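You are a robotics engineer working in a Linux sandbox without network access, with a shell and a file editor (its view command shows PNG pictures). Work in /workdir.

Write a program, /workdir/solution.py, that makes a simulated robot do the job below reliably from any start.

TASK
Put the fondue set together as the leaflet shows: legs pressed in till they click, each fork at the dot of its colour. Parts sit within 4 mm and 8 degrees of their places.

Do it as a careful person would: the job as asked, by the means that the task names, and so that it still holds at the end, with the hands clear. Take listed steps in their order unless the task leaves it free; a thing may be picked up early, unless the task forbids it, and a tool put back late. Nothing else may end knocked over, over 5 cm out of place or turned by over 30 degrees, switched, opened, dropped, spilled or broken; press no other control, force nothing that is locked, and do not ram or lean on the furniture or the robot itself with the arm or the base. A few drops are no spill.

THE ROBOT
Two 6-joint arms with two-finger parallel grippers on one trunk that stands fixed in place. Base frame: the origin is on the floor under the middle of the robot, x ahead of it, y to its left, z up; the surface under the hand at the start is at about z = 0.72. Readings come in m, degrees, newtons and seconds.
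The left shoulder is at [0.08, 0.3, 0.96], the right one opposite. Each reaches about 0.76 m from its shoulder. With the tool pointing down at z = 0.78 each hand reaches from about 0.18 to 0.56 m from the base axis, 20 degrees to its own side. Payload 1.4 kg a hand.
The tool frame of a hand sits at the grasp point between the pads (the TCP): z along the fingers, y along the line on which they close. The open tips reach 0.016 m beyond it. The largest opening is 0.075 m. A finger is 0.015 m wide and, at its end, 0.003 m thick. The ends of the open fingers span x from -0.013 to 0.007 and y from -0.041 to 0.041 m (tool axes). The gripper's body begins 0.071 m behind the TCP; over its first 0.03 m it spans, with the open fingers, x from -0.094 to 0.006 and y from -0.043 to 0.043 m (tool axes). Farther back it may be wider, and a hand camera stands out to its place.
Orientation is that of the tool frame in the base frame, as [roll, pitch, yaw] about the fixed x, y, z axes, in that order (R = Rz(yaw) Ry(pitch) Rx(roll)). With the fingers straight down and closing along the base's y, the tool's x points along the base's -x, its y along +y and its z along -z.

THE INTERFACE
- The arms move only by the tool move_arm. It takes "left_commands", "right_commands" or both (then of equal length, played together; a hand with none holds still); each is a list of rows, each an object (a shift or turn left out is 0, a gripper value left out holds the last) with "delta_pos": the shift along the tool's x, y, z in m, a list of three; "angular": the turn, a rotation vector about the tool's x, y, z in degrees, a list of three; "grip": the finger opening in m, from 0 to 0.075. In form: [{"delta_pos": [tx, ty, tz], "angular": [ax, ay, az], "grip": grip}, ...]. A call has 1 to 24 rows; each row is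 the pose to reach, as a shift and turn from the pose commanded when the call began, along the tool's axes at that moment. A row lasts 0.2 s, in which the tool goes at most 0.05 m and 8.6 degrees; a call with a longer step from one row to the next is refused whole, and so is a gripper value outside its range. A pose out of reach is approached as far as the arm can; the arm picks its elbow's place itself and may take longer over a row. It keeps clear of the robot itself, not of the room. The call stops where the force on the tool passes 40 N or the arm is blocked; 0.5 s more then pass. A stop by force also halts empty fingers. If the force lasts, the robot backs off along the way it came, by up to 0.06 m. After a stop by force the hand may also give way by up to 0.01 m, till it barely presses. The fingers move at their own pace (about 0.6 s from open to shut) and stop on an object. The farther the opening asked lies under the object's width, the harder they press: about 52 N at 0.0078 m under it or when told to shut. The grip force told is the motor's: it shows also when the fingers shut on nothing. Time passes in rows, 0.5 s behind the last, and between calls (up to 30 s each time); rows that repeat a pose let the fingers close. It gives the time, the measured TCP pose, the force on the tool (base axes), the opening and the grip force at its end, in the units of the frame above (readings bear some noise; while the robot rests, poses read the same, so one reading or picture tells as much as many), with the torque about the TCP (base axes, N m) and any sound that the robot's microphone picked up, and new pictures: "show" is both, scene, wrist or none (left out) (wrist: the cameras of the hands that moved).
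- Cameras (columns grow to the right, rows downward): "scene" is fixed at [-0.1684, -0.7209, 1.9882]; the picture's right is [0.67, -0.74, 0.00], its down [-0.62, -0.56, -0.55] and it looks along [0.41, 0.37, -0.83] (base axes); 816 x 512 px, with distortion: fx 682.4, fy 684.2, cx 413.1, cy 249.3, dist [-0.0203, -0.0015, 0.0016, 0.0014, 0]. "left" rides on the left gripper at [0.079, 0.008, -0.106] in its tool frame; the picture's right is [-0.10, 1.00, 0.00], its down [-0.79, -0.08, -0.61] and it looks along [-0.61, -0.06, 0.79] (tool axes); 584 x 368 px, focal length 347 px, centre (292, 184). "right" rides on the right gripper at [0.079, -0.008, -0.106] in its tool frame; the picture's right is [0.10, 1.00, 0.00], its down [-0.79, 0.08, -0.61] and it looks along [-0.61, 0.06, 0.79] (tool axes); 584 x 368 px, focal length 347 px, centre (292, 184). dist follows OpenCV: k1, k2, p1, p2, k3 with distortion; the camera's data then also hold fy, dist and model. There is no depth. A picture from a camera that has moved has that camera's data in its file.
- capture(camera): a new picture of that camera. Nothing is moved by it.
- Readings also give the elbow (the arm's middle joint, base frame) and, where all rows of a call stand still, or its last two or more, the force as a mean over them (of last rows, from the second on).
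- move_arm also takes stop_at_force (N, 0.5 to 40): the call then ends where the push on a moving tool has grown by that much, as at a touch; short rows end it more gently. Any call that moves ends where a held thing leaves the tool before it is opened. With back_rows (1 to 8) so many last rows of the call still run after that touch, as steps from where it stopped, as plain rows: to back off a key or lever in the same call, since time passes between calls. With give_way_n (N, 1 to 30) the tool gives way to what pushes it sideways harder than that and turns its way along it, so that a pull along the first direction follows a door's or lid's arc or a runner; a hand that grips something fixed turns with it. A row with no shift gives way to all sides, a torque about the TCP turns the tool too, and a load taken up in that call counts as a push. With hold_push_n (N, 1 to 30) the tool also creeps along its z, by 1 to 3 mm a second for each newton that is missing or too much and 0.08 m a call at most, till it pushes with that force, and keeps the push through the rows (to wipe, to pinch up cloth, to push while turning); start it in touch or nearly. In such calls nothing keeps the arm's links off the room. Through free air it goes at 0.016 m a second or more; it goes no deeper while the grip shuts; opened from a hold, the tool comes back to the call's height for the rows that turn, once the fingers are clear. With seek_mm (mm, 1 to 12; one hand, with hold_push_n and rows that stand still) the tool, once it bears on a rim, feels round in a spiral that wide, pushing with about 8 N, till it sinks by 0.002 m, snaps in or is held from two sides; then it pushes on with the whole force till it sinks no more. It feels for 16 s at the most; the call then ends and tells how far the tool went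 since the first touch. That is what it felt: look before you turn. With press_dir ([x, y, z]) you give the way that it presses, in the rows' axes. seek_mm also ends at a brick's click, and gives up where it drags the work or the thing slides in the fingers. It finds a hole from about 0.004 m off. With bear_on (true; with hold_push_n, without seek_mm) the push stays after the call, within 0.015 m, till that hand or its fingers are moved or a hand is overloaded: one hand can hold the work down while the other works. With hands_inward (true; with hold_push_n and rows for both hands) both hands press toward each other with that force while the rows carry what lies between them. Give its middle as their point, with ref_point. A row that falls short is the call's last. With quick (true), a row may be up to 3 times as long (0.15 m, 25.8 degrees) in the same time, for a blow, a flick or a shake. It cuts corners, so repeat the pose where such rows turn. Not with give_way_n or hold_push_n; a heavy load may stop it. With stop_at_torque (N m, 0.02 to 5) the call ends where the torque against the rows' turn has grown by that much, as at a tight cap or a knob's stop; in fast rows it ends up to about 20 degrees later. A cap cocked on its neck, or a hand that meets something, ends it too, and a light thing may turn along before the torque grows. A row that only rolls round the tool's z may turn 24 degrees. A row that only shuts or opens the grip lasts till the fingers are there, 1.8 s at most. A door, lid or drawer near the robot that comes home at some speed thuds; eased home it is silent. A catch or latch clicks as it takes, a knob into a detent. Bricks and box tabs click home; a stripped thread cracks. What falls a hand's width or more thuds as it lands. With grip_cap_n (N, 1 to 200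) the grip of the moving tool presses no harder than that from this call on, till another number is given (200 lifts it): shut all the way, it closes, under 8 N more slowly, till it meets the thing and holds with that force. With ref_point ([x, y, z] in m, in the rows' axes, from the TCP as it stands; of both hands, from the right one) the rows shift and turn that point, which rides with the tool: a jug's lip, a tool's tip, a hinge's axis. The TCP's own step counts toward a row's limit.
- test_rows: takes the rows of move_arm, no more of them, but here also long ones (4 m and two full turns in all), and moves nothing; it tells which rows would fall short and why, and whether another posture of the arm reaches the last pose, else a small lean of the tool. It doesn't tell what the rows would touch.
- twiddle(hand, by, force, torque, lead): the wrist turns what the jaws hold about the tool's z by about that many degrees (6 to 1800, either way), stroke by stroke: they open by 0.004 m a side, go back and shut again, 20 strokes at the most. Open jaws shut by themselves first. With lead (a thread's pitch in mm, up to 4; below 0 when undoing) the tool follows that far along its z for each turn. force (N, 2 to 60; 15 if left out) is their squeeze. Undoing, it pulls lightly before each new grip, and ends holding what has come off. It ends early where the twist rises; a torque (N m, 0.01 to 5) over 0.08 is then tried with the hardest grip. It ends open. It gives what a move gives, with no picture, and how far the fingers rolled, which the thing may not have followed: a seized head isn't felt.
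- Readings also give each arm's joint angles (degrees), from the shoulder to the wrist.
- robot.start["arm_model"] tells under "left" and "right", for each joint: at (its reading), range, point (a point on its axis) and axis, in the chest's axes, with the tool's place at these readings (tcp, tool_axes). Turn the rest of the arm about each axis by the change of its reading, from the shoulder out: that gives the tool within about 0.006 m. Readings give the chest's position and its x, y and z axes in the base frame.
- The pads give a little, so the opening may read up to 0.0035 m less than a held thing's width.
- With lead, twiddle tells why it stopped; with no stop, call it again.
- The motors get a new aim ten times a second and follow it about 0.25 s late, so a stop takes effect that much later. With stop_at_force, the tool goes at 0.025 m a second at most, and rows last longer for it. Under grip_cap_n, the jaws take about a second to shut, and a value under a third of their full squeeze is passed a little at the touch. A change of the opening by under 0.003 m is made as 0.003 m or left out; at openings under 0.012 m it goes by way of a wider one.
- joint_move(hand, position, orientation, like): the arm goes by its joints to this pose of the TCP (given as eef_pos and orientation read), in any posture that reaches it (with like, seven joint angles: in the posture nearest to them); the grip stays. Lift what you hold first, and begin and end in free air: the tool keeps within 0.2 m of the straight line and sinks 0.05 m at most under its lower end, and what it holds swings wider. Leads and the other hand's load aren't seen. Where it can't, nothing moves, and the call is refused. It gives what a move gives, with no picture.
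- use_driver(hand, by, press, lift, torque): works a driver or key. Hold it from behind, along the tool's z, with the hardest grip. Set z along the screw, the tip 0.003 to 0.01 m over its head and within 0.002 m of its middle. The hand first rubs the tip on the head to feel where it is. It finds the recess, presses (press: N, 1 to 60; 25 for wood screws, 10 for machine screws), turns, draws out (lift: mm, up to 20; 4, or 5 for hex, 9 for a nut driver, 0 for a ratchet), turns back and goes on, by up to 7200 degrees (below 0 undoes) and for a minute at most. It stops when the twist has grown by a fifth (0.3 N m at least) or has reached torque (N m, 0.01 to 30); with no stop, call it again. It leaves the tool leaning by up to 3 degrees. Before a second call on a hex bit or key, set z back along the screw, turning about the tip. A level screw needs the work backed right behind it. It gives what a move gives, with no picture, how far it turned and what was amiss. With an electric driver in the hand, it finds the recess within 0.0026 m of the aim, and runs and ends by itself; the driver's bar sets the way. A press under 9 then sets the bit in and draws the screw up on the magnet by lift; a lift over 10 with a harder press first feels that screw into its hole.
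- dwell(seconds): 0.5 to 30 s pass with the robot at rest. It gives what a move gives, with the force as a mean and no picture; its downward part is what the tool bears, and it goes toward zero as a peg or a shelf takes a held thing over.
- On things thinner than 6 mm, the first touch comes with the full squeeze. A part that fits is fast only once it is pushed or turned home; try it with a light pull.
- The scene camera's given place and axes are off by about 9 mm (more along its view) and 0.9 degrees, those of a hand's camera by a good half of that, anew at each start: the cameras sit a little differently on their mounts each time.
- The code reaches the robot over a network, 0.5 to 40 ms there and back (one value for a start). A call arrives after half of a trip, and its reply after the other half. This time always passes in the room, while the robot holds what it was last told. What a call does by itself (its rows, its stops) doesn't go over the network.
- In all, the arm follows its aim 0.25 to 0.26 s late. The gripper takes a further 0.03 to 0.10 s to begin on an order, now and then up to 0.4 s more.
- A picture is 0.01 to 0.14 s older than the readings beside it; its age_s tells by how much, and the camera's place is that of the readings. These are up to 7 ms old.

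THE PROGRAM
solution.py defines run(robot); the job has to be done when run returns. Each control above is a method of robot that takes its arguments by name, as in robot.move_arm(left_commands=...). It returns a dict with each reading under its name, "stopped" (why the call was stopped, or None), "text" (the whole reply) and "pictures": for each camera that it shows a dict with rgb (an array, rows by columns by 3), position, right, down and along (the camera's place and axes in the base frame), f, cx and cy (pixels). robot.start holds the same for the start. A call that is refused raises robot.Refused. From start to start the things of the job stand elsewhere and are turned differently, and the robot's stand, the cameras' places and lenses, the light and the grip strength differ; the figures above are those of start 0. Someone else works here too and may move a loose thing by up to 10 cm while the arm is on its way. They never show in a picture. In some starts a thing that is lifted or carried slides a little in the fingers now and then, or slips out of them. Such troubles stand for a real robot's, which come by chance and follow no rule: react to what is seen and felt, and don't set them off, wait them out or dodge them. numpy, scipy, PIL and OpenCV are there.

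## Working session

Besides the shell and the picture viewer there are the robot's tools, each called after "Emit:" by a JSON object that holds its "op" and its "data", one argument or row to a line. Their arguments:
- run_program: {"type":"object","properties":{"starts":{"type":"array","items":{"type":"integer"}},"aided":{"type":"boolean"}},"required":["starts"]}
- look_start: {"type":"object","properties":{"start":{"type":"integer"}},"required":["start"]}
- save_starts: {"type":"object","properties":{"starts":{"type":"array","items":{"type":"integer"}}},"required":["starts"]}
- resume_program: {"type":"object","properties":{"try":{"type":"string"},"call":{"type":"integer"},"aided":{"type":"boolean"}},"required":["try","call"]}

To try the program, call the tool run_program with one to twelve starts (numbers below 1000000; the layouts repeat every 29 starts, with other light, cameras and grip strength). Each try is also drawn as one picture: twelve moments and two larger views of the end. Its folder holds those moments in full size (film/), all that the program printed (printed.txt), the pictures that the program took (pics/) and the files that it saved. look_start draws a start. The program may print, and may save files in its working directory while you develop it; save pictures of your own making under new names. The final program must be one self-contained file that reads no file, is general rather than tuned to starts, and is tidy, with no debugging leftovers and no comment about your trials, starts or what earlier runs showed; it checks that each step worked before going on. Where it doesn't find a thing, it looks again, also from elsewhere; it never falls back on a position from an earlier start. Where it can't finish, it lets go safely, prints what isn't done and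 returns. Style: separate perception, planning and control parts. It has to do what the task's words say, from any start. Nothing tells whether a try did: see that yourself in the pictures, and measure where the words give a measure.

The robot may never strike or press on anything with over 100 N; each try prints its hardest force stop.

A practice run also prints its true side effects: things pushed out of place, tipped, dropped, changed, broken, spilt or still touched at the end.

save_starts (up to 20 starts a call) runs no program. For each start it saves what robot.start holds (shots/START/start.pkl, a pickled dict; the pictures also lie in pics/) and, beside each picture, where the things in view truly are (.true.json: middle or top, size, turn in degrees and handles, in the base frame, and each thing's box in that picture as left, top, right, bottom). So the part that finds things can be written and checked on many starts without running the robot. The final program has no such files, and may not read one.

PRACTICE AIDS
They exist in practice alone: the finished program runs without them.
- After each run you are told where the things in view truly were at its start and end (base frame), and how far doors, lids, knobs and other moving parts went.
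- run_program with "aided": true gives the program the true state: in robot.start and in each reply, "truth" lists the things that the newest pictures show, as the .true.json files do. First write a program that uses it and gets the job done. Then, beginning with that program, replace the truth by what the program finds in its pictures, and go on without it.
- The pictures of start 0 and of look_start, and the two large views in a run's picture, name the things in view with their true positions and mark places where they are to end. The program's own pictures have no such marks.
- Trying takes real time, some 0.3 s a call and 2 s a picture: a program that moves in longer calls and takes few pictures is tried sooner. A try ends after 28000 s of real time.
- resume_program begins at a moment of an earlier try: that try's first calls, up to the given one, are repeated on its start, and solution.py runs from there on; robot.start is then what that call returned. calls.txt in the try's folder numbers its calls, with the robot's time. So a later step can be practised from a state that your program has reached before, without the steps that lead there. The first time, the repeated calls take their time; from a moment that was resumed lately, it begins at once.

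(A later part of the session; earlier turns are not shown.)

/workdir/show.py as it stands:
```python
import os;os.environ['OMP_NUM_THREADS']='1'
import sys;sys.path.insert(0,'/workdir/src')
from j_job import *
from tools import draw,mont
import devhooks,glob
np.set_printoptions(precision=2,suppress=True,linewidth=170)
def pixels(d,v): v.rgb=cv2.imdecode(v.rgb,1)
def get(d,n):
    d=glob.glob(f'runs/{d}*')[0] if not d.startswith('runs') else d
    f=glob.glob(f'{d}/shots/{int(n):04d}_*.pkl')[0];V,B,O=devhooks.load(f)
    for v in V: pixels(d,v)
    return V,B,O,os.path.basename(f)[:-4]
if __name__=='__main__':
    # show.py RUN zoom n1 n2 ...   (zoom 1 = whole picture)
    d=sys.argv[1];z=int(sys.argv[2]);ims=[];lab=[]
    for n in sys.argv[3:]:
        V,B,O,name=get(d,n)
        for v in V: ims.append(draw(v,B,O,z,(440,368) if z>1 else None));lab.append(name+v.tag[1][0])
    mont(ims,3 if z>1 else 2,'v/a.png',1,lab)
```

```bash
cd /workdir; awk '/^\[1038\] ====/,/Trouble/' runs/031_start132/log.txt | grep -E 'hover|settled|pecked|sunk|in hole|down|measure|gap' | cut -c1-150 | head -90
```

```text
[1050] gap 12.90 13.60 50.80 [0.2,-0.7,1.3]
[1064] measure 3 0.49 slid [1.7,0.4,3.7] [0.0,6.2,-0.0] bias [-0.3,0.2,0.1] gap 12.90
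[1064] hover [-11.6,-1.5,124.7] tilt 6.17 yaw -0.39
[1070] measure 3 0.57 slid [-0.7,0.0,3.3] [0.1,0.1,-0.3] bias [0.1,-0.5,0.2] gap 12.90
[1070] hover [2.6,0.1,123.2] tilt 0.41 yaw 0.18
[1074] settled [0.4,0.9,117.2] tilt 0.25 [3.6,1.2,1.0]
[1075] pecked [4.4,1.0,111.1] tilt 1.01 [-1.1,0.5,0.6]
[1081] measure 3 0.49 slid [0.8,0.1,0.2] [0.1,3.9,0.1] bias [0.2,0.8,-0.6] gap 12.90
[1081] hover [-6.3,0.2,115.3] tilt 3.61 yaw -0.23
[1091] measure 3 0.49 slid [-0.1,-0.2,-0.1] [0.2,-0.7,-0.3] bias [0.3,-0.3,-0.3] gap 12.90
[1091] hover [1.7,-2.7,117.4] tilt 0.96 yaw -0.06
[1095] settled [-1.4,-0.8,116.4] tilt 0.24 [1.4,0.6,0.2]
[1096] pecked [-1.2,-2.2,93.7] tilt 0.33 [1.5,-0.2,0.7]
[1097] sunk [-0.9,-3.3,73.4] tilt 0.33 [0.2,1.5,0.5]
[1102] measure 3 0.51 slid [0.6,0.1,-1.6] [-0.3,1.7,0.4] bias [0.5,0.5,-0.5] gap 12.90
[1102] in hole [2.8,-4.6,-0.1] tilt 2.14
[1109] measure 3 0.55 slid [-0.0,-0.1,-0.2] [0.3,-1.3,-0.2] bias [0.7,1.2,-0.3] gap 12.90
[1109] hover [-2.1,-2.9,119.9] tilt 0.71 yaw -0.28
[1113] settled [0.4,-1.3,119.4] tilt 0.15 [-2.4,-0.9,-1.2]
[1114] pecked [6.4,0.1,111.4] tilt 1.31 [-1.2,-0.1,1.7]
[1120] measure 3 0.55 slid [1.3,0.0,-0.0] [0.0,3.4,-0.1] bias [0.1,0.7,-0.8] gap 12.90
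[1120] hover [-8.1,-3.5,113.8] tilt 3.43 yaw 0.13
[1127] measure 3 0.51 slid [0.1,-0.2,-1.6] [0.2,-1.5,-0.3] bias [0.1,1.2,-1.2] gap 12.90
[1127] hover [0.9,0.0,122.5] tilt 1.51 yaw 0.20
[1131] settled [-0.5,-0.6,116.5] tilt 0.17 [-1.3,-0.6,-0.5]
[1132] pecked [6.6,1.3,111.2] tilt 1.29 [0.4,0.0,2.4]
[1138] measure 3 0.48 slid [1.7,-0.1,-0.8] [0.3,3.7,-0.2] bias [0.0,0.3,-1.6] gap 12.90
[1138] hover [-8.1,-4.1,113.5] tilt 3.51 yaw -0.01
[1145] measure 3 0.50 slid [-0.1,0.0,0.1] [0.1,-0.5,0.0] bias [0.7,0.4,-1.6] gap 12.90
[1145] hover [0.1,-0.5,121.7] tilt 0.23 yaw -0.21
[1149] settled [-1.0,0.7,116.8] tilt 0.09 [-0.8,0.0,-0.4]
[1150] pecked [6.4,1.5,109.9] tilt 1.24 [0.4,0.3,3.8]
[1156] measure 3 0.50 slid [0.8,0.0,-0.6] [0.1,-1.6,-0.1] bias [0.8,1.0,-2.6] gap 12.90
[1156] hover [3.0,1.9,114.4] tilt 1.82 yaw -0.01
[1160] settled [1.9,-1.2,117.9] tilt 0.12 [-0.3,1.1,-1.1]
[1161] pecked [7.3,-0.0,109.1] tilt 0.92 [1.1,0.3,2.9]
[1162] sunk [9.3,0.1,109.3] tilt 1.23 [2.2,0.1,3.7]
[1168] measure 3 0.48 slid [0.8,0.3,0.3] [-0.4,0.3,0.8] bias [0.3,1.7,-3.6] gap 12.90
[1168] hover [-0.2,2.1,111.3] tilt 1.20 yaw 0.10
[1172] settled [0.9,0.5,117.0] tilt 0.13 [-1.9,-0.1,-0.7]
[1173] pecked [7.7,0.4,107.0] tilt 1.08 [0.9,0.5,3.4]
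[1174] sunk [9.3,0.6,107.1] tilt 1.39 [1.8,0.8,3.3]
[1181] measure 3 0.46 slid [1.2,-0.1,-2.3] [-0.1,-0.5,0.0] bias [0.9,1.1,-4.6] gap 12.90
[1181] hover [0.7,-1.2,113.0] tilt 0.57 yaw 0.07
[1184] settled [1.4,-0.4,116.8] tilt 0.04 [3.1,1.0,1.1]
[1185] pecked [1.7,-2.3,94.2] tilt 0.08 [-0.3,0.0,1.4]
[1186] sunk [2.2,-4.7,72.9] tilt 0.24 [0.9,0.5,1.4]
[1191] measure 3 0.44 slid [3.9,-1.0,-13.9] [0.5,4.2,-0.8] bias [1.0,-0.4,-2.5] gap 12.90
[1191] in hole [13.9,-15.7,-0.3] tilt 4.50
[1197] measure 3 0.64 slid [-0.3,0.2,1.7] [-0.2,0.3,0.2] bias [0.3,-1.7,-3.0] gap 12.90
[1197] hover [-17.0,-16.0,118.0] tilt 4.51 yaw -0.24
[1203] measure 3 0.59 slid [0.3,0.6,-0.5] [-0.7,0.8,1.0] bias [0.7,-3.1,-1.9] gap 12.90
[1203] hover [-2.3,0.3,128.3] tilt 1.28 yaw 0.30
[1212] measure 3 0.55 slid [-0.1,-0.0,-0.0] [-0.1,0.1,-0.1] bias [1.8,-4.2,-0.5] gap 12.90
[1212] hover [2.9,-1.3,117.7] tilt 0.29 yaw 0.04
[1216] settled [1.2,0.4,116.1] tilt 0.05 [-1.4,-1.1,-1.0]
[1217] pecked [2.4,-0.9,94.2] tilt 0.06 [-1.1,0.6,0.8]
[1218] sunk [3.5,-2.8,73.6] tilt 0.06 [-0.8,0.0,0.6]
[1223] measure 3 0.65 slid [-0.5,-0.3,1.2] [0.5,-1.5,-0.4] bias [0.7,-2.6,-0.1] gap 12.90
[1223] in hole [1.7,5.8,0.0] tilt 1.76
[1230] measure 3 0.63 slid [0.3,0.4,-0.6] [-0.5,0.6,0.8] bias [0.0,-2.8,-1.3] gap 12.90
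[1230] hover [5.3,-0.6,119.4] tilt 1.17 yaw -0.37
[1241] measure 3 0.63 slid [-0.3,-0.1,0.7] [0.3,-0.9,-0.4] bias [-1.0,-3.5,-0.5] gap 12.90
[1241] hover [4.0,-1.2,116.5] tilt 1.22 yaw 0.29
[1245] settled [2.3,0.1,117.3] tilt 0.14 [-0.9,-0.5,-0.8]
[1246] pecked [8.0,0.8,114.2] tilt 1.14 [0.7,0.5,3.8]
[1253] measure 3 0.60 slid [0.5,-0.4,-0.5] [0.4,1.2,-0.6] bias [-2.0,-3.1,-0.0] gap 12.90
[1253] hover [-0.8,-1.5,116.5] tilt 1.10 yaw 0.21
[1257] settled [1.1,0.2,117.9] tilt 0.09 [0.2,0.4,0.3]
[1258] pecked [6.3,1.5,114.1] tilt 0.97 [-0.6,0.5,4.0]
[1264] measure 3 0.57 slid [1.6,0.6,-3.2] [-0.5,5.3,1.0] bias [-3.1,-2.1,-0.2] gap 12.90
[1264] hover [-14.6,0.2,117.0] tilt 5.47 yaw 0.11
[1271] measure 3 0.64 slid [0.0,-0.4,-0.4] [0.4,-0.6,-0.6] bias [-2.9,-1.1,-0.6] gap 12.90
[1271] hover [0.6,-4.0,122.7] tilt 1.07 yaw -0.34
[1281] measure 3 0.69 slid [-0.0,-0.2,0.1] [0.2,-0.3,-0.2] bias [-3.0,-0.7,-0.5] gap 12.90
[1281] hover [-0.7,-1.2,117.3] tilt 0.41 yaw -0.02
[1285] settled [-1.8,0.1,117.9] tilt 0.11 [-2.6,0.6,-0.2]
[1286] pecked [4.8,0.5,114.4] tilt 1.14 [-0.3,0.8,2.6]
[1292] measure 3 0.64 slid [0.5,-0.3,-1.1] [0.5,1.4,-0.8] bias [-3.3,0.1,-1.0] gap 12.90
[1292] hover [-3.6,-3.0,115.8] tilt 1.47 yaw 0.06
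[1301] measure 3 0.64 slid [0.1,0.1,-0.4] [-0.3,-0.1,0.4] bias [-4.1,0.4,-1.2] gap 12.90
[1301] hover [-1.2,3.3,116.2] tilt 0.69 yaw -0.05
[1304] settled [0.2,1.8,115.8] tilt 0.04 [0.8,0.0,1.3]
[1305] pecked [4.9,2.5,113.6] tilt 0.99 [-0.1,-0.5,2.8]
[1311] measure 3 0.60 slid [0.6,0.2,-0.5] [-0.1,4.5,0.0] bias [-4.1,-0.5,-1.5] gap 12.90
[1311] hover [-8.9,-1.4,116.6] tilt 4.47 yaw -0.00
[1318] measure 3 0.66 slid [-0.0,-0.3,-0.7] [0.3,-2.4,-0.8] bias [-3.6,0.4,-1.4] gap 12.90
[1318] hover [4.2,-1.3,121.7] tilt 2.55 yaw -0.09
[1326] measure 3 0.65 slid [0.3,0.0,-1.0] [-0.0,1.0,0.5] bias [-4.2,1.2,-0.9] gap 12.90
[1326] hover [-4.1,-1.5,117.8] tilt 1.00 yaw -0.02
```

```bash
cd /workdir; cat t13.py t14.py; for r in 031_start132 031_start137 031_start124 031_start142; do echo $r; awk '/==== fork/{f=1} /==== ring/{f=0} f' runs/$r/log.txt | grep -E 'pecked|PLACED' | awk '/pecked/{n++} /PLACED/{printf "%d ",n;n=0} END{print "last",n}'; done
```

```text
from show import *
d=sys.argv[1];ims=[];lab=[]
for n in sys.argv[2:]:
    V,B,O,name=get(d,n);f=B[0]
    tip=apply(f.pose,UP*FORK_TIP*MM)
    for v in V[1:]:
        c=v.project(tip)[0];z=5;w=40
        x0,y0=int(c[0]-w),int(c[1]-w);im=cv2.copyMakeBorder(v.rgb,100,100,100,100,0)[y0+100:y0+100+2*w,x0+100:x0+100+2*w]
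        im=np.clip(im*(150/np.percentile(im,90)),0,255).astype(np.uint8);im=cv2.resize(im,None,fx=z*.8,fy=z*.8,interpolation=cv2.INTER_CUBIC);k=z*.8
        for b,col in ((f,(255,0,255)),(B[1],(0,255,0))):
            for p in Trace(v,b,O).project()[0]: cv2.circle(im,(int((p[0]-x0+.5)*k),int((p[1]-y0+.5)*k)),1,col,-1)
        cv2.drawMarker(im,(int((c[0]-x0+.5)*k),int((c[1]-y0+.5)*k)),(0,255,255),0,7)
        ims.append(im);lab.append(f'{n} {v.tag[0]} az{bearing(v.pose[:3,2]):.0f} d{norm(v.place-tip)*1000:.0f}')
mont(ims,4,'v/a.png',1,lab)
from show import *
import re,pickle
rows=[]
for f in sorted(glob.glob('runs/0[23]*/log.txt')):
    d=f.split('/')[1]
    if int(d[:3])<22: continue
    kind=None;m=None;k=0
    for l in open(f):
        g=re.match(r'\[(\d+)\] (\S+) (.*)',l)
        if not g: continue
        n,w,r=int(g[1]),g[2],g[3]
        if w=='====': kind=r.split()[0];k+=1
        if kind!='fork': continue
        vec=lambda:np.array(eval(re.search(r'\[.*?\]',r)[0]))
        if w=='measure': m=n
        if w=='settled': s=vec()
        if w=='pecked': rows.append((d,k,m,s,vec()[2]<110))
pickle.dump(rows,open('/tmp/pecks.pkl','wb'))
last=None
for d,k,m,s,ok in rows:
    try: V,B,O,_=get(d,m)
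    except Exception: continue
    tool=V[0].pose@V[0].screens[0][1];h=inverse(tool)@B[0].pose;tip=apply(h,UP*FORK_TIP*MM)/MM;az=[bearing(B[0].place-v.place) for v in V]
    if (d,k)!=last: print(f'\n{d[:3]}{d[9:]} {k} y{B[0].place[1]*1000:.0f} az',np.round(az).astype(int),end=': ');last=(d,k)
    print(f"{tip[1]:.1f}{'+' if ok else '-'}",end=' ')
031_start132
1 5 4 1 5 last 14
031_start137
5 1 2 1 1 1 last 0
031_start124
1 1 1 1 1 1 last 0
031_start142
1 1 1 1 1 1 last 0
```

```bash
cd /workdir; python3 show.py 031_start132 1 1145 1181 1253; cp v/a.png v/b.png; python3 t13.py 031_start132 1070 1091 1109 1127 1145 1168 1181 1212
```

```text
(no output)
```

View /workdir/v/b.png

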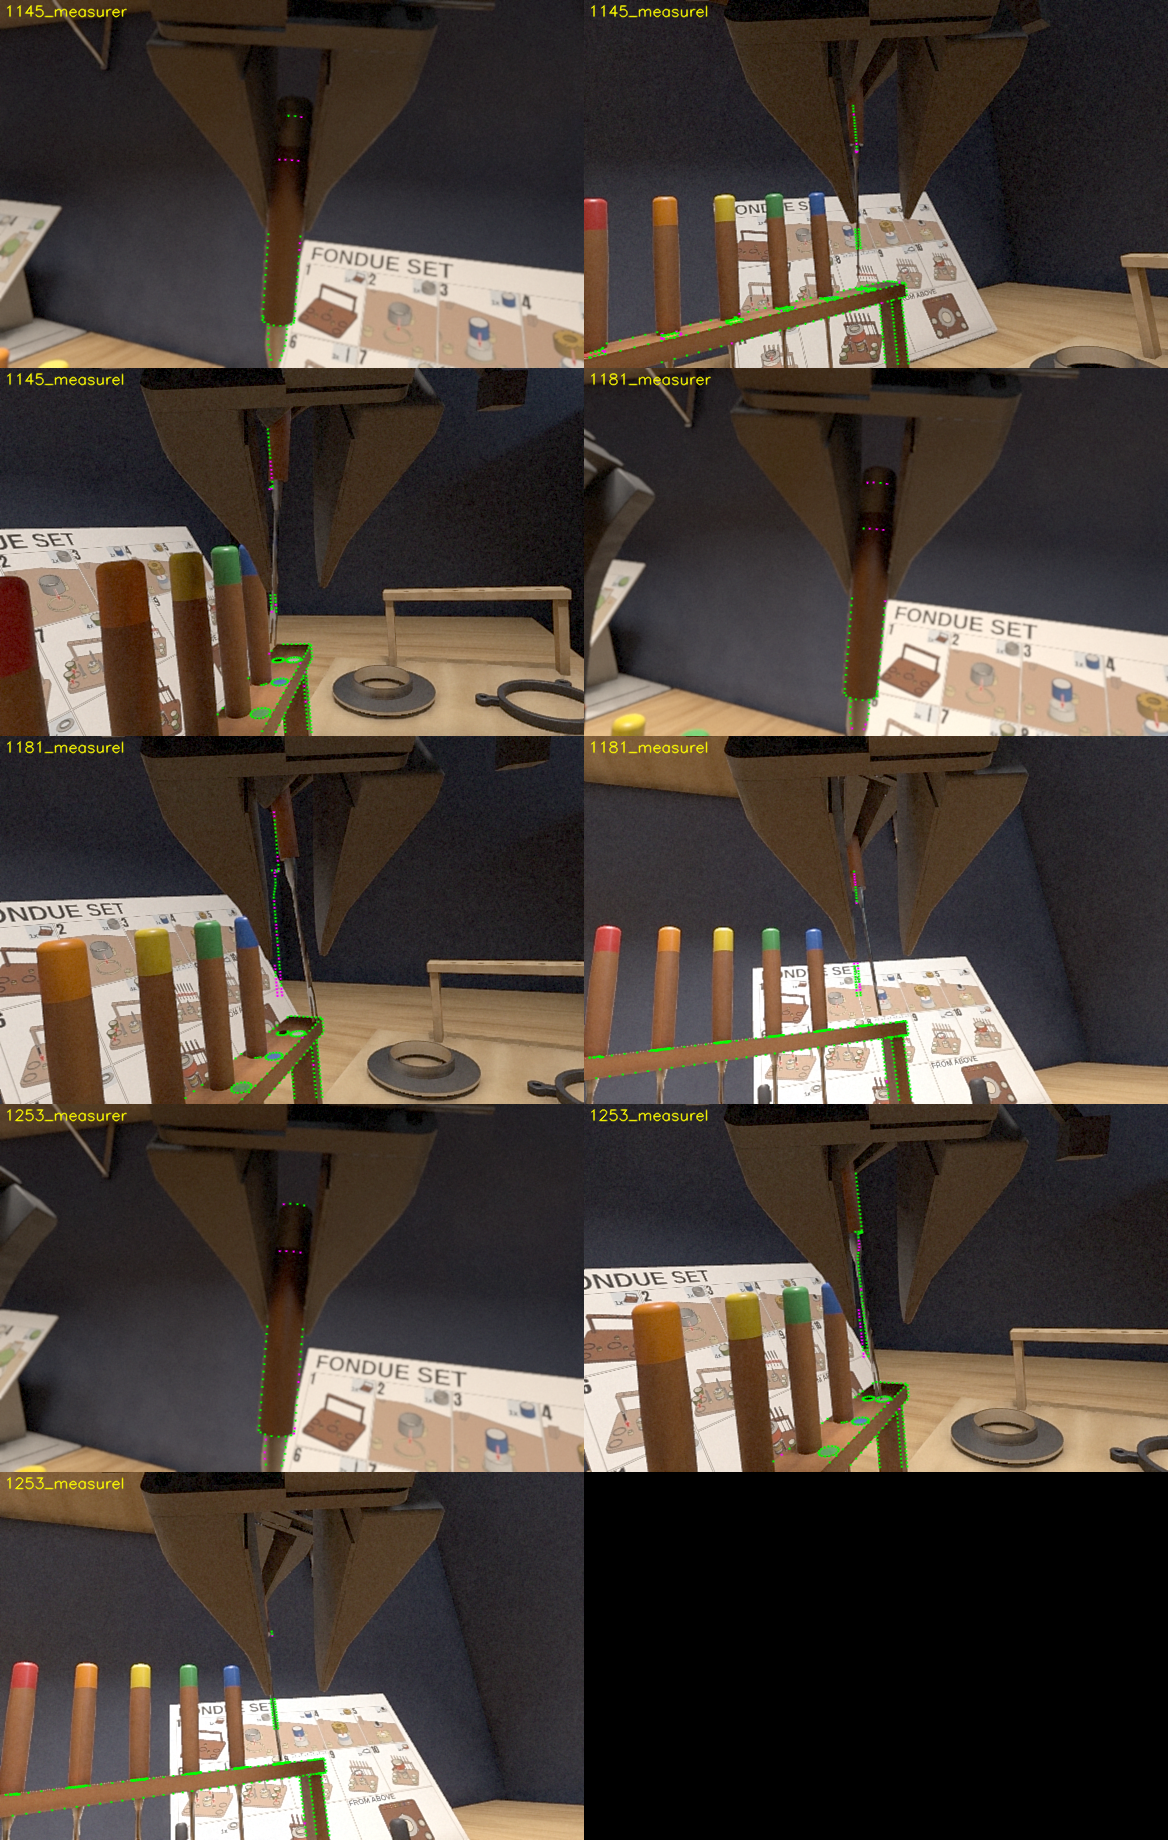

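View /workdir/v/a.png

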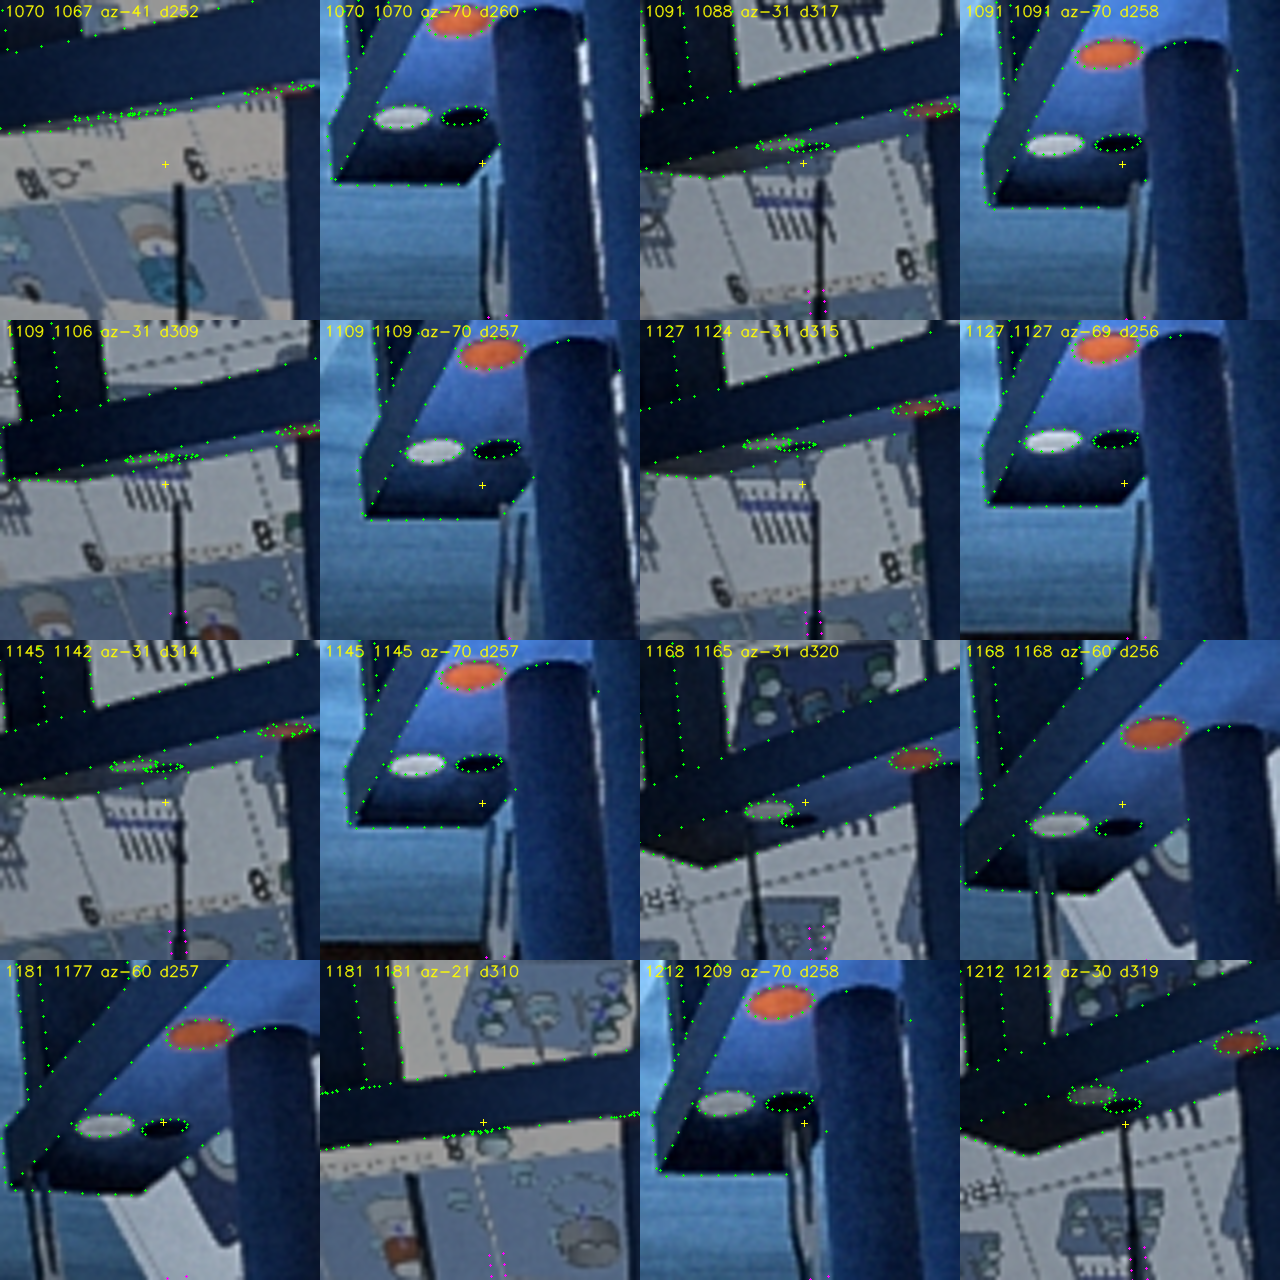

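```bash
cd /workdir; cat src/c_models.py
```

```text
from b_arm import *

# =============================================================================
# The fondue set: the shapes of its parts, how they may be gripped, where they belong
# =============================================================================

TABLE, MAT = 0.720, 0.729                 # heights of the table and of the mat that the parts come on
BOARD, RAIL, RACK = 17.6, 140.0, 121.5    # mm: tops of the base's board, of its rail and of the fork rack
CENTRE = (-17.5, 0.0)                     # mm in the base's frame, whose x points at the rail
SOCKETS = [tuple(CENTRE + 68.2 * heading(a)[:2]) for a in (0, 120, 240)]
CUP_RINGS = [(x, y) for y in (-113.4, 113.4) for x in (-19.5, -104.9)]
SLOT = 36.1                               # mm from fork to fork
PITCH = [SLOT * (k - 2.5) for k in range(6)]
HOLES, DOTS = [(123.7, y) for y in PITCH], [(112.3, y) for y in PITCH]
LEG_SHOULDER, FORK_TIP, FORK_TOP = 84.7, -114.5, 83.5
HANDLE_BEARING = 155.0                    # the pot's handle in the leaflet's view from above


def base_shape():
    shape, x, y = Shape(), 142.6, 147.5
    for s, z in product((1, -1), (0, BOARD)):
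        shape.line((s * x, 20 - y, z), (s * x, y - 20, z)).line((20 - x, s * y, z), (x - 20, s * y, z))
    shape.box((-x, x), (-y, y), (0, BOARD), edges=False)
    shape.tube((BOARD, BOARD + 5.3), 30.8, 27.5, CENTRE, edges="TtBb")
    for at in CUP_RINGS:
        shape.tube((BOARD, BOARD + 4.2), 26.8, 23.65, at, edges="TtBb")
    for at in SOCKETS:
        shape.tube((BOARD, BOARD + 15.2), 10.6, 6.5, at)
    shape.box((106.5, 134.7), (-125.6, 125.6), (128.5, RAIL))
    for side in ((111.8, 123.3), (-123.3, -111.8)):
        shape.box((111.8, 130.1), side, (BOARD, 128.5))
    for hole, dot in zip(HOLES, DOTS):
        shape.circle(RAIL, 4, hole).circle(RAIL + 0.3, 5, dot)
    return shape


def rack_shape():
    shape = Shape().box((-125.2, 125.2), (-13.2, 13.2), (109.5, RACK))
    for side in ((111, 122.6), (-122.6, -111)):
        shape.box(side, (-9.2, 9.2), (0, 109.5))
    return shape


def ring_shape():
    shape = Shape().tube((0, 12.3), 51.6, 45.2, edges="TtBbw")
    for angle in (0, 120, 240):
        frame = pose(rot_z(angle))
        shape.tube((0, 8.5), 8.7, 4.2, (68, 0), frame).box((50.6, 60.5), (-4.8, 4.8), (0, 8.5), frame, edges=False)
        for y in (4.8, -4.8):
            shape.line((52, y, 8.5), (59, y, 8.5), frame=frame)
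    return shape


def handle_shape():
    frame = pose(rot_y(90), (0.066, 0, 0.0565))
    return Shape().tube((0, 19.3), 5, frame=frame, edges="w").tube((19.3, 82), (7.7, 9.9), frame=frame, edges="TBw")


def pot_shape():
    return (Shape().tube((17, 76.3), 66.3, 63.6, edges="Ttbw").tube((6, 17), (55, 66.3), edges="")
            .tube((0, 6), 44, edges="").joined(HANDLE, np.eye(4)))


def guard_shape():
    return (Shape().tube((0, 3.8), 61, 55, edges="").tube((3.8, 6.4), 68.5, 55, edges="TB")
            .tube((6.4, 9), (68.5, 39.5), (55, 37), edges="").tube((7, 23.1), 39.5, 37.1, edges="Ttbw"))


BASE, RACK_SHAPE, HANDLE = base_shape(), rack_shape(), handle_shape()
BASE_BULK = base_shape().box((106.5, 134.7), (-125, 125), (BOARD, 128.5), edges=False)   # no reaching under the rail
HOLDER = Shape().tube((0, 19), 11.9, 6.75)
LEAFLET = (Shape().line((0, -214, 0), (0, 214, 0), (0, 214, 303), (0, -214, 303), (0, -214, 0), frame=pose(rot_y(28.4)))
           .box((0, 20), (-214, 214), (0, 303), pose(rot_y(28.4)), edges=False))
# These are in the rack's frame: the rack and the legs' holders are fixed to the mat.
MAT_SHAPE = Shape().box((-139, 220), (-21, 885), (-9, 0), edges=False)
TABLE_TOP = Shape().box((-164, 700), (-290, 925), (-20, 40), edges=False)
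NEXT_TABLE = Shape().box((-50, 800), (1025, 1500), (-20, 100), edges=False)
RIGHT_SIDE = (Shape().box((-900, -290), (-500, 25), (-729, 500), edges=False)
              .box((-900, 900), (-500, -310), (-729, 900), edges=False))      # the chest of drawers and the wall
RACK_FROM_BASE = np.array([-0.04, -0.43, 0])                                  # roughly
HOLDERS_AT = (0.19, 0.804, 0)
ELBOW_ROOM = Shape().tube((-50, 100), 120, edges="")      # the space that a hand needs round a part


@dataclass
class Grip:
    """A way to hold a part: the tool's pose in the part's frame, and the width between the pads."""
    tool: np.ndarray
    width: float
    cost: float
    shut: np.ndarray = None       # the tool's pose in the part's frame once the pads have turned the part
    span: float = None            # what the open fingers have to pass before that

    def __post_init__(self):
        if self.shut is None:
            self.shut, self.span = self.tool, self.width


def pinch(point, azimuth, tilt, level, short=0.0, most=12.0):
    """The tool's pose when the fingertips' lowest corner is level with a point (mm) of the part.

    The upright line through that point crosses the middle of the pads so many mm higher up, or
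    lies beyond their middle by short; the pads reach past it by so many mm at the most.
    """
    R = attitude(0, tilt)
    u, _, v = R @ np.insert(FINGER_PROFILE[[0, 1, 2, 3, -1]], 1, 0, axis=1).T
    share = (v.min() + level - v) / (np.roll(v, -1) - v + 1e-9)
    crossings = (u + share * (np.roll(u, -1) - u))[(share >= 0) & (share < 1)]
    middle = np.clip(crossings.mean(), *((crossings.max() - most, np.inf) if tilt > 0 else (-np.inf, crossings.min() + most)))
    return pose(rot_z(azimuth) @ R, (np.array(point) - rot_z(azimuth) @ (middle + short * np.sign(tilt), 0, v.min())) * MM)


def grips_across(width, heights, level, tilts, lean_cost, shorts=(0,)):
    """Grips across a round part; heights maps each height of the fingertips to its cost."""
    return [Grip(pinch((0, 0, z), 0, tilt, level(z), short), width * MM,
                 cost + lean_cost * ((tilt - 10) / 30) ** 2 + 0.25 * short)
            for z, cost in heights.items() for tilt in tilts for short in shorts if not short or abs(tilt) >= 40]


def grips_at_stretch(radius, top, flare, deep=15.0):
    """Grips on the near wall of a vessel that the arm only just reaches. They tip it up as they shut."""
    def tool(lean, roll):
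        R = attitude(0, lean, roll)
        return pose(R, ((-radius, 0, top) - R @ (-4, 0, 15.6 - deep) - rot_y(-lean)[:, 0] * span(lean) / 2) * MM)

    def span(lean):
        return deep * np.tan(np.radians(lean - flare))

    return [Grip(tool(flare + lean, roll), 5 * MM, 0.06 * lean + 0.1, tool(flare, roll), span(flare + lean) * MM)
            for lean, roll in product((30, 35, 40, 45, 50, 55), (90, -90))]


def grips_with_tips(width, heights):
    """Grips that reach only just past the axis of a rod, and so can take it off the table."""
    grips = []
    for z, tilt in product(heights, (60, 70, 80, 90, 105, -45, -60, -75, -90, -105)):
        R = attitude(0, tilt)
        corners = np.insert(FINGER_PROFILE, 1, 0, axis=1) @ R.T
        tip = corners[np.argmax(corners[:, 0] * tilt)]
        grips.append(Grip(pose(R, ((np.sign(tilt) * (width / 2 - 2.3), 0, z) - tip) * MM), width * MM, 1.0))
    return grips


def grips_on_wall(radius, width, z, level, angles, tilts, lean_cost):
    """Grips with one finger inside a round wall and one outside."""
    return [Grip(pinch(radius * heading(angle) + UP * z, angle + way, tilt, level, most=np.inf), width * MM,
                 lean_cost * ((tilt - 10) / 30) ** 2)
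            for angle in angles for way in (90, -90) for tilt in tilts]


@dataclass(eq=False)
class Kind:
    """A kind of part."""
    name: str
    shape: Shape
    grips: list
    turns: np.ndarray     # the turns about its axis that leave it looking the same
    depth: float          # how far it goes down into its place
    play: float           # how far off it may be and still go in
    colours: dict         # the least share that each of its colours has in a picture of it
    count: int = 1
    drops: tuple = (0,)   # how far over its place it may be let go, the best first

    @property
    def is_rod(self):
        return self.name in ("leg", "fork")

    @property
    def holds(self):
        """Its grips as they are once the fingers have shut."""
        return [Grip(grip.shut, grip.width, grip.cost) for grip in self.grips]

    def resting(self, R, spot):
        """Its pose when it is turned like this and rests with its middle over a spot."""
        middle = R @ self.shape.bounds.mean(0)
        return pose(R, spot - middle * (1, 1, 0) - UP * (self.shape.skin @ R[2]).min())


ROUND = np.arange(0, 360, 10.0)
TILTS = (-60, -50, -40, -30, -20, -10, 0, 10, 20, 30, 40, 45, 50, 54, 57, 60)
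LEANS = (-10, 5, 20, 35, 45)
KINDS = {kind.name: kind for kind in (
    Kind("burner", Shape().tube((0, 29.7), 26.05, 22.65).tube((0, 4), 22.65, edges="T"),
         grips_across(51.8, {10: 0, 17: 0.4}, lambda z: 8, TILTS, 0.5, (0, 8, 15)) + grips_at_stretch(24.4, 29.7, 0),
         ROUND, 5.3 * MM, 1.6 * MM, {"grey": 0.06}),
    Kind("tin", Shape().tube((0, 35.2), 21.35, edges="TBw").circle(35.4, 18.9),
         grips_across(42.7, {26.5: 0, 23: 0.8, 15: 1}, lambda z: 5, TILTS, 0.4, (0, 7)),
         ROUND, 25 * MM, 1.0 * MM, {"blue": 0.12}, drops=(0.003, 0.005, 0.007)),
    Kind("cover", Shape().tube((0, 24.9), 29.85, 26.8, edges="TBw").tube((23.9, 26.9), 28, 11.7, edges="Ttb"),
         grips_across(59.7, {6: 0, 13: 0.4}, lambda z: 8, TILTS, 0.8, (0, 8)), ROUND, 8 * MM, 0.7 * MM, {"brass": 0.4}),
    Kind("snuffer", Shape().tube((0, 4.5), 10, edges="").tube((4.5, 7.3), 19.6, edges="TBw")
         .tube((7.3, 26), 7.3, edges="TBw"),
         grips_across(14.6, {11: 0, 15: 0.5}, lambda z: 7, TILTS, 0.5), ROUND, 4.5 * MM, 1.5 * MM, {"grey": 0.25}),
    Kind("leg", Shape().tube((0, LEG_SHOULDER), 5.7, edges="TBw").tube((LEG_SHOULDER, 96.3), 2.95, edges="Tw"),
         grips_across(11.4, {45: 0, 57: 0.1, 68: 0.4}, lambda z: 10, TILTS, 0.3) + grips_with_tips(11.4, (45, 60, 75)),
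         ROUND, 15.2 * MM, 0.8 * MM, {"black": 0.4}, 3),
    Kind("cup", Shape().tube((0, 34.4), (20.5, 26.8), (17.4, 24)).tube((0, 4.6), 17.9, edges="T"),
         grips_across(53, {19: 0, 24: 0.5}, lambda z: 34 - z, TILTS, 0.3, (0, 8)) + grips_at_stretch(25.4, 34.4, 10.4),
         ROUND, 4.2 * MM, 3 * MM, {"green": 0.1, "grey": 0}, 4),
    Kind("fork", Shape().tube((0, FORK_TOP), (6.55, 6.85), edges="TBw").circle(65.6, 6.85).tube((-9, 0), 3.7, edges="w")
         .tube((-17, -9), (1.6, 3.7), edges="w").tube((-88, -17), 1.6, edges="w").tube((FORK_TIP, -88), 3, edges=""),
         grips_across(13.6, {18: 0.1, 33: 0, 48: 0.2}, lambda z: 10, (20, 30, 40, 50, 55, 60, 65, 70), 0.1)
         + grips_with_tips(13.6, (20, 40, 60)), ROUND, -FORK_TIP * MM, 1.2 * MM, {"orange": 0.15}, 6),
    Kind("ring", ring_shape(), grips_on_wall(48.4, 6.4, 2.5, 9.8, (35, 48, 60, 72, 85), LEANS, 0.6),
         np.array([0, 120, 240.0]), 11.6 * MM, 1.2 * MM, {"black": 0.3}),
    Kind("pot", pot_shape(), grips_on_wall(65, 4.5, 53, 23, range(40, 321, 20), LEANS, 0.6),
         np.array([0.0]), 6 * MM, 1.2 * MM, {"grey": 0.1, "orange": 0.05}),
    Kind("guard", guard_shape(), grips_on_wall(38.3, 2.4, 12, 11, (0,), LEANS, 0.6), ROUND, 3.8 * MM, 1.5 * MM,
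         {"grey": 0.25}))}


FORKS_IN_RACK = [pose(p=(x * MM, 0, RACK * MM)) for x in PITCH]
HOLDERS_IN_ROW = [pose(p=(0, y * MM, 0)) for y in (-50, 0, 50)]
FULL_RACK, FULL_HOLDERS = rack_shape(), Shape()
for _frame in FORKS_IN_RACK:
    FULL_RACK.joined(KINDS["fork"].shape, _frame)
for _frame in HOLDERS_IN_ROW:
    FULL_HOLDERS.joined(HOLDER, _frame).joined(KINDS["leg"].shape, _frame)


class Part(Body):
    """One part of the set."""

    def __init__(self, kind, T):
        super().__init__(kind.shape, T, kind.name)
        self.kind = kind
        self.origin = T           # where it was last taken from
        self.seat = None          # where it sits, once it is in its place

    @property
    def stuck(self):
        """How far it has to be drawn along its axis to come free: a rod stands only in a hole."""
        return self.kind.depth + 0.004 if self.kind.is_rod and tilt_of(self.pose) < 25 else 0.0


def on_base(base, at, z, angle=0.0):
    """The pose of something that stands at this point (mm) of the base."""
    return base.pose @ pose(rot_z(angle), np.r_[at, z] * MM)


@dataclass(eq=False)
class Seat:
    """The place of one part: on the base or on another part, at a point (mm) and a turn in the base's axes."""
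    kind: Kind
    base: Body
    bearer: Body
    at: tuple
    angle: float = 0.0
    wants: Part = None    # the part that belongs here, where not any of its kind will do

    @property
    def clear(self):
        """How far over this place a part is free of all that stands there; the tin stands out of the burner."""
        return self.kind.depth + (0.015 if self.kind.name == "cover" else 0.004)

    @property
    def pose(self):
        return pose(self.base.pose[:3, :3], self.bearer.place) @ pose(rot_z(self.angle), np.multiply(self.at, MM))

    def holds(self, T):
        """Whether a part seen at this pose sits in this place. One that has missed it stands higher, or tilts."""
        offset, turned = T[:3, 3] - self.pose[:3, 3], np.abs(wrap(yaw_of(T) - yaw_of(self.pose) - self.kind.turns)).min()
        is_sunk = -0.006 < offset[2] < 0.0036 and norm(offset[:2]) + 1.5 * max(offset[2], 0) < 0.0065
        return is_sunk and tilt_of(T) < 5 and turned < 5.5

    def snug(self, T):
        """The pose nearest to T that the play of this place allows; only a fork can lean in it."""
        middle = UP * self.kind.shape.bounds[:, 2].mean()
        offset = apply(T, middle) - apply(self.pose, middle)
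        aside = unit(offset[:2]) * min(norm(offset[:2]), 1.2 * self.kind.play)
        level = pose(rot_z(yaw_of(T)), self.pose[:3, 3] + np.r_[aside, np.clip(offset[2], -0.003, 0.002)])
        return T if self.kind.name == "fork" else level


STEPS = {"burner": (None, [(*CENTRE, BOARD)]),
         "tin": ("burner", [(0, 0, 4.3)]),
         "cover": ("burner", [(0, 0, 22)]),
         "snuffer": ("cover", [(0, 0, 22.2)]),
         "leg": (None, [(*at, BOARD) for at in SOCKETS]),
         "cup": (None, [(*at, BOARD) for at in CUP_RINGS]),
         "fork": (None, [(*at, RAIL) for at in HOLES]),
         "ring": (None, [(*CENTRE, BOARD + LEG_SHOULDER)]),
         "pot": ("ring", [(0, 0, 6.3)]),
         "guard": ("pot", [(0, 0, 72.5)])}      # the leaflet's steps: what each kind of part sits on, and where


class Scene:
    """What is known of the things on the table."""

    def __init__(self):
        self.base = self.rack = self.leaflet = None
        self.holders, self.parts = [], []
        self.lost = []            # the things that have to be found again

    def named(self, name):
        return [part for part in self.parts if part.name == name]

    def things(self, *without):
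        """The bodies that a camera can see."""
        return [body for body in (self.base, self.rack, self.leaflet, *self.holders, *self.parts)
                if body and body not in without]

    def seats(self, name):
        """The places for the parts of one kind."""
        bearer, points = STEPS[name]
        return [Seat(KINDS[name], self.base, self.named(bearer)[0] if bearer else self.base, point,
                     HANDLE_BEARING * (name == "pot")) for point in points]

    def assembly(self):
        return [self.base, *(part for part in self.parts if part.seat)]

    def landmarks(self):
        """The base and the parts that stand still on it."""
        return [body for body in self.assembly() if body.name != "fork"]

    def loose(self, name=None):
        """The parts, of one kind or of all, that are not in their places."""
        return [part for part in self.parts if not part.seat and name in (None, part.name)]

    def is_on_base(self, part):
        """Whether a part is on the base, over it or close by."""
        return (np.abs(apply(inverse(self.base.pose), part.middle)[:2]) < BASE.bounds[1, :2] + 0.04).all()

    def move_base(self, T):
        """Notes that the base, with all that sits on it, stands at this pose."""
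        shift = pose(rot_z(yaw_of(T)), (*T[:2, 3], MAT)) @ inverse(self.base.pose)
        for body in self.assembly():
            body.pose = shift @ body.pose

    def missing(self):
        """The kinds of which not all parts have been found."""
        return [kind for kind in KINDS.values() if len(self.named(kind.name)) < kind.count]

    def ground(self, points):
        """The height of the table, the mat or the board at each of these points."""
        heights = np.full(len(points), TABLE)
        for body, shape, top in ((self.rack, MAT_SHAPE, MAT), (self.base, BASE, MAT + BOARD * MM)):
            if body:
                local = apply(inverse(body.pose), points)[:, :2]
                heights[((local > shape.bounds[0, :2]) & (local < shape.bounds[1, :2])).all(1)] = top
        return heights

    def obstacles(self, *without):
        """The bodies that a hand has to keep clear of."""
        bodies = [Body(BASE_BULK, body.pose, body.name) if body is self.base else body for body in self.things(*without)]
        if self.rack:
            return bodies + [Body(shape, self.rack.pose) for shape in (MAT_SHAPE, NEXT_TABLE, RIGHT_SIDE)]
        return bodies + [Body(RIGHT_SIDE, pose(p=base.place + RACK_FROM_BASE)) for base in bodies]
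```

```bash
cd /workdir; sed -n 90,206p src/d_edges.py
```

```text
def sample(image, pixels):
    return cv2.remap(image, pixels.astype(np.float32), None, cv2.INTER_LINEAR, borderMode=cv2.BORDER_REPLICATE)


class Trace:
    """The edge points of one body that one view should show."""

    def __init__(self, view, body, others=(), keep=None):
        self.view, self.body = view, body
        points, tangents, spacing = body.shape.outline(apply(inverse(body.pose), view.pose[:3, 3]))
        seen = np.ones(len(points), bool) if keep is None else keep(points)
        seen[seen] = view.sees(apply(body.pose, points[seen]), [body, *(b for b in others if b is not body)])
        self.points, self.tangents, self.spacing = points[seen], tangents[seen], spacing[seen]
        pixels, _, share = self.project()
        cells = np.unique((pixels // 4) @ (1, 1000), return_inverse=True)[1]
        self.spacing = self.spacing / np.maximum(np.bincount(cells, share)[cells] / 1.9, 1)     # edges that coincide count once

    def __len__(self):
        return len(self.points)

    def project(self):
        """Pixels, normals in the picture, and each point's share of the edge (1 for 3 pixels)."""
        world = apply(self.body.pose, self.points)
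        pixels = self.view.project(world)[0]
        along = self.view.project(world + self.tangents @ self.body.pose[:3, :3].T * 1e-4)[0] - pixels
        share = np.minimum(norm(along, axis=1) * self.spacing / 3e-4, 1.5)
        along = unit(along)
        return pixels, np.c_[-along[:, 1], along[:, 0]], share * self.view.inside(pixels)

    def match(self, reach):
        """For each point: how far off along its normal an edge lies, and how well that is supported."""
        pixels, normals, share = self.project()
        stride = 0.5 if reach < 2.5 else 1.0
        steps = np.arange(-np.ceil(2.5 * reach + 1), np.ceil(2.5 * reach + 1) + 0.1, stride)
        line = pixels[:, None] + steps[:, None] * normals[:, None]
        across, change = np.c_[normals[:, 1], -normals[:, 0]][:, None], 0
        gx, gy = self.view.slopes
        for k in (-1.2, 0, 1.2):
            at = line + k * across
            change = change + sample(gx, at) * normals[:, None, :1] + sample(gy, at) * normals[:, None, 1:]
        size = norm(change, axis=2) * (SLOPE_UNIT / 3)
        before, here, after = size[:, :-2], size[:, 1:-1], size[:, 2:]
        bend = np.minimum(before - 2 * here + after, -1e-9)
        offsets = steps[1:-1] + stride * np.clip(0.5 * (before - after) / bend, -1, 1)
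        strength = (here > before) * (here >= after) * here ** 2 / (here ** 2 + EDGE_STRENGTH ** 2)
        belief = strength * np.exp(-0.5 * (offsets / reach) ** 2)
        odds = belief ** 2
        offset = (odds * offsets).sum(1) / (odds.sum(1) + 1e-12)
        return offset, belief.max(1), normals, share

    def support(self, reach=1.0):
        """The length of edge that is found and that is expected, across each of six directions."""
        if not len(self):
            return np.zeros((2, 6))
        _, belief, normals, share = self.match(reach)
        across = share[:, None] * (normals @ heading(np.arange(0, 180, 30.0))[:, :2].T) ** 2
        return np.array([belief @ across, across.sum(0)])

    def scan(self, shifts, most=120):
        """The edge energy that the body would collect after each of these shifts in the world."""
        _, normals, share = self.project()
        pick = slice(None, None, max(1, len(self) // most))
        bins = np.round(np.arctan2(normals[pick, 1], normals[pick, 0]) / np.pi * DIRECTIONS).astype(int) % DIRECTIONS
        view = self.view
        points = ((apply(self.body.pose, self.points[pick]) - view.pose[:3, 3]) @ view.pose[:3, :3]).astype(np.float32)
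        x, y, z = (points[:, k] + (shifts @ view.pose[:3, k]).astype(np.float32)[:, None] for k in range(3))
        scale = np.float32(view.f) / np.maximum(z, np.float32(0.01))
        u, v = (np.clip(w * scale + np.float32(c + 1.5), 0, n + 1).astype(np.int32)
                for w, c, n in zip((x, y), view.centre, view.size))
        return view.energy[bins, v, u] @ share[pick].astype(np.float32) * (share.sum() / (120 * share[pick].sum() + 1e-9))

    def equations(self, reach):
        """Weighted offsets and how they change with a step of the body and of the camera."""
        offset, belief, normals, share = self.match(reach)
        view, world = self.view, apply(self.body.pose, self.points)
        p = (world - view.pose[:3, 3]) @ view.pose[:3, :3]
        local = np.c_[normals, -(normals * p[:, :2]).sum(1) / p[:, 2]] * (view.f / p[:, 2:])
        g = local @ view.pose[:3, :3].T
        weight = np.sqrt(share * belief) / (0.6 + 0.7 * reach)
        of_body = np.c_[g, np.cross(world - self.body.pose[:3, 3], g)]
        of_camera = -np.c_[g, np.cross(world - view.pose[:3, 3], g)]
        return offset * weight, of_body * weight[:, None], of_camera * weight[:, None]


def spread(shift, angle):
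    """Weights of a prior that allows this shift (mm) and turn (degrees), each one number or three."""
    return np.diag(1 / np.r_[np.broadcast_to(shift, 3) * MM, np.radians(np.broadcast_to(angle, 3))])


def fit(pairs, priors, others=(), reaches=(4, 2.5, 1.5, 1, 1)):
    """Moves the bodies and cameras that have a prior till the edges of (view, body) pairs match.

    priors maps each of them to (expected pose, weights). Returns each one's covariance.
    """
    slot = {body: slice(6 * i, 6 * i + 6) for i, body in enumerate(priors)}
    for n, reach in enumerate(reaches):
        if n in (0, len(reaches) // 2):
            traces = [t for t in (Trace(*pair[:2], others, *pair[2:]) for pair in pairs) if len(t)]
        for _ in range(2):
            H, b = np.zeros((6 * len(slot),) * 2), np.zeros(6 * len(slot))
            for body, (expected, weights) in priors.items():
                H[slot[body], slot[body]] += weights.T @ weights
                b[slot[body]] += weights.T @ weights @ step_between(body.pose, expected)
            for trace in traces:
                offset, *slopes = trace.equations(reach)
                parts = [(slot[k], J) for k, J in zip((trace.body, trace.view), slopes) if k in slot]
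                for i, J in parts:
                    b[i] += J.T @ offset
                    for j, K in parts:
                        H[i, j] += J.T @ K
            step = np.linalg.solve(H, b)
            for body, i in slot.items():
                body.pose = nudged(body.pose, step[i])
    covariance = np.linalg.inv(H)
    return {body: covariance[i, i] for body, i in slot.items()}
```

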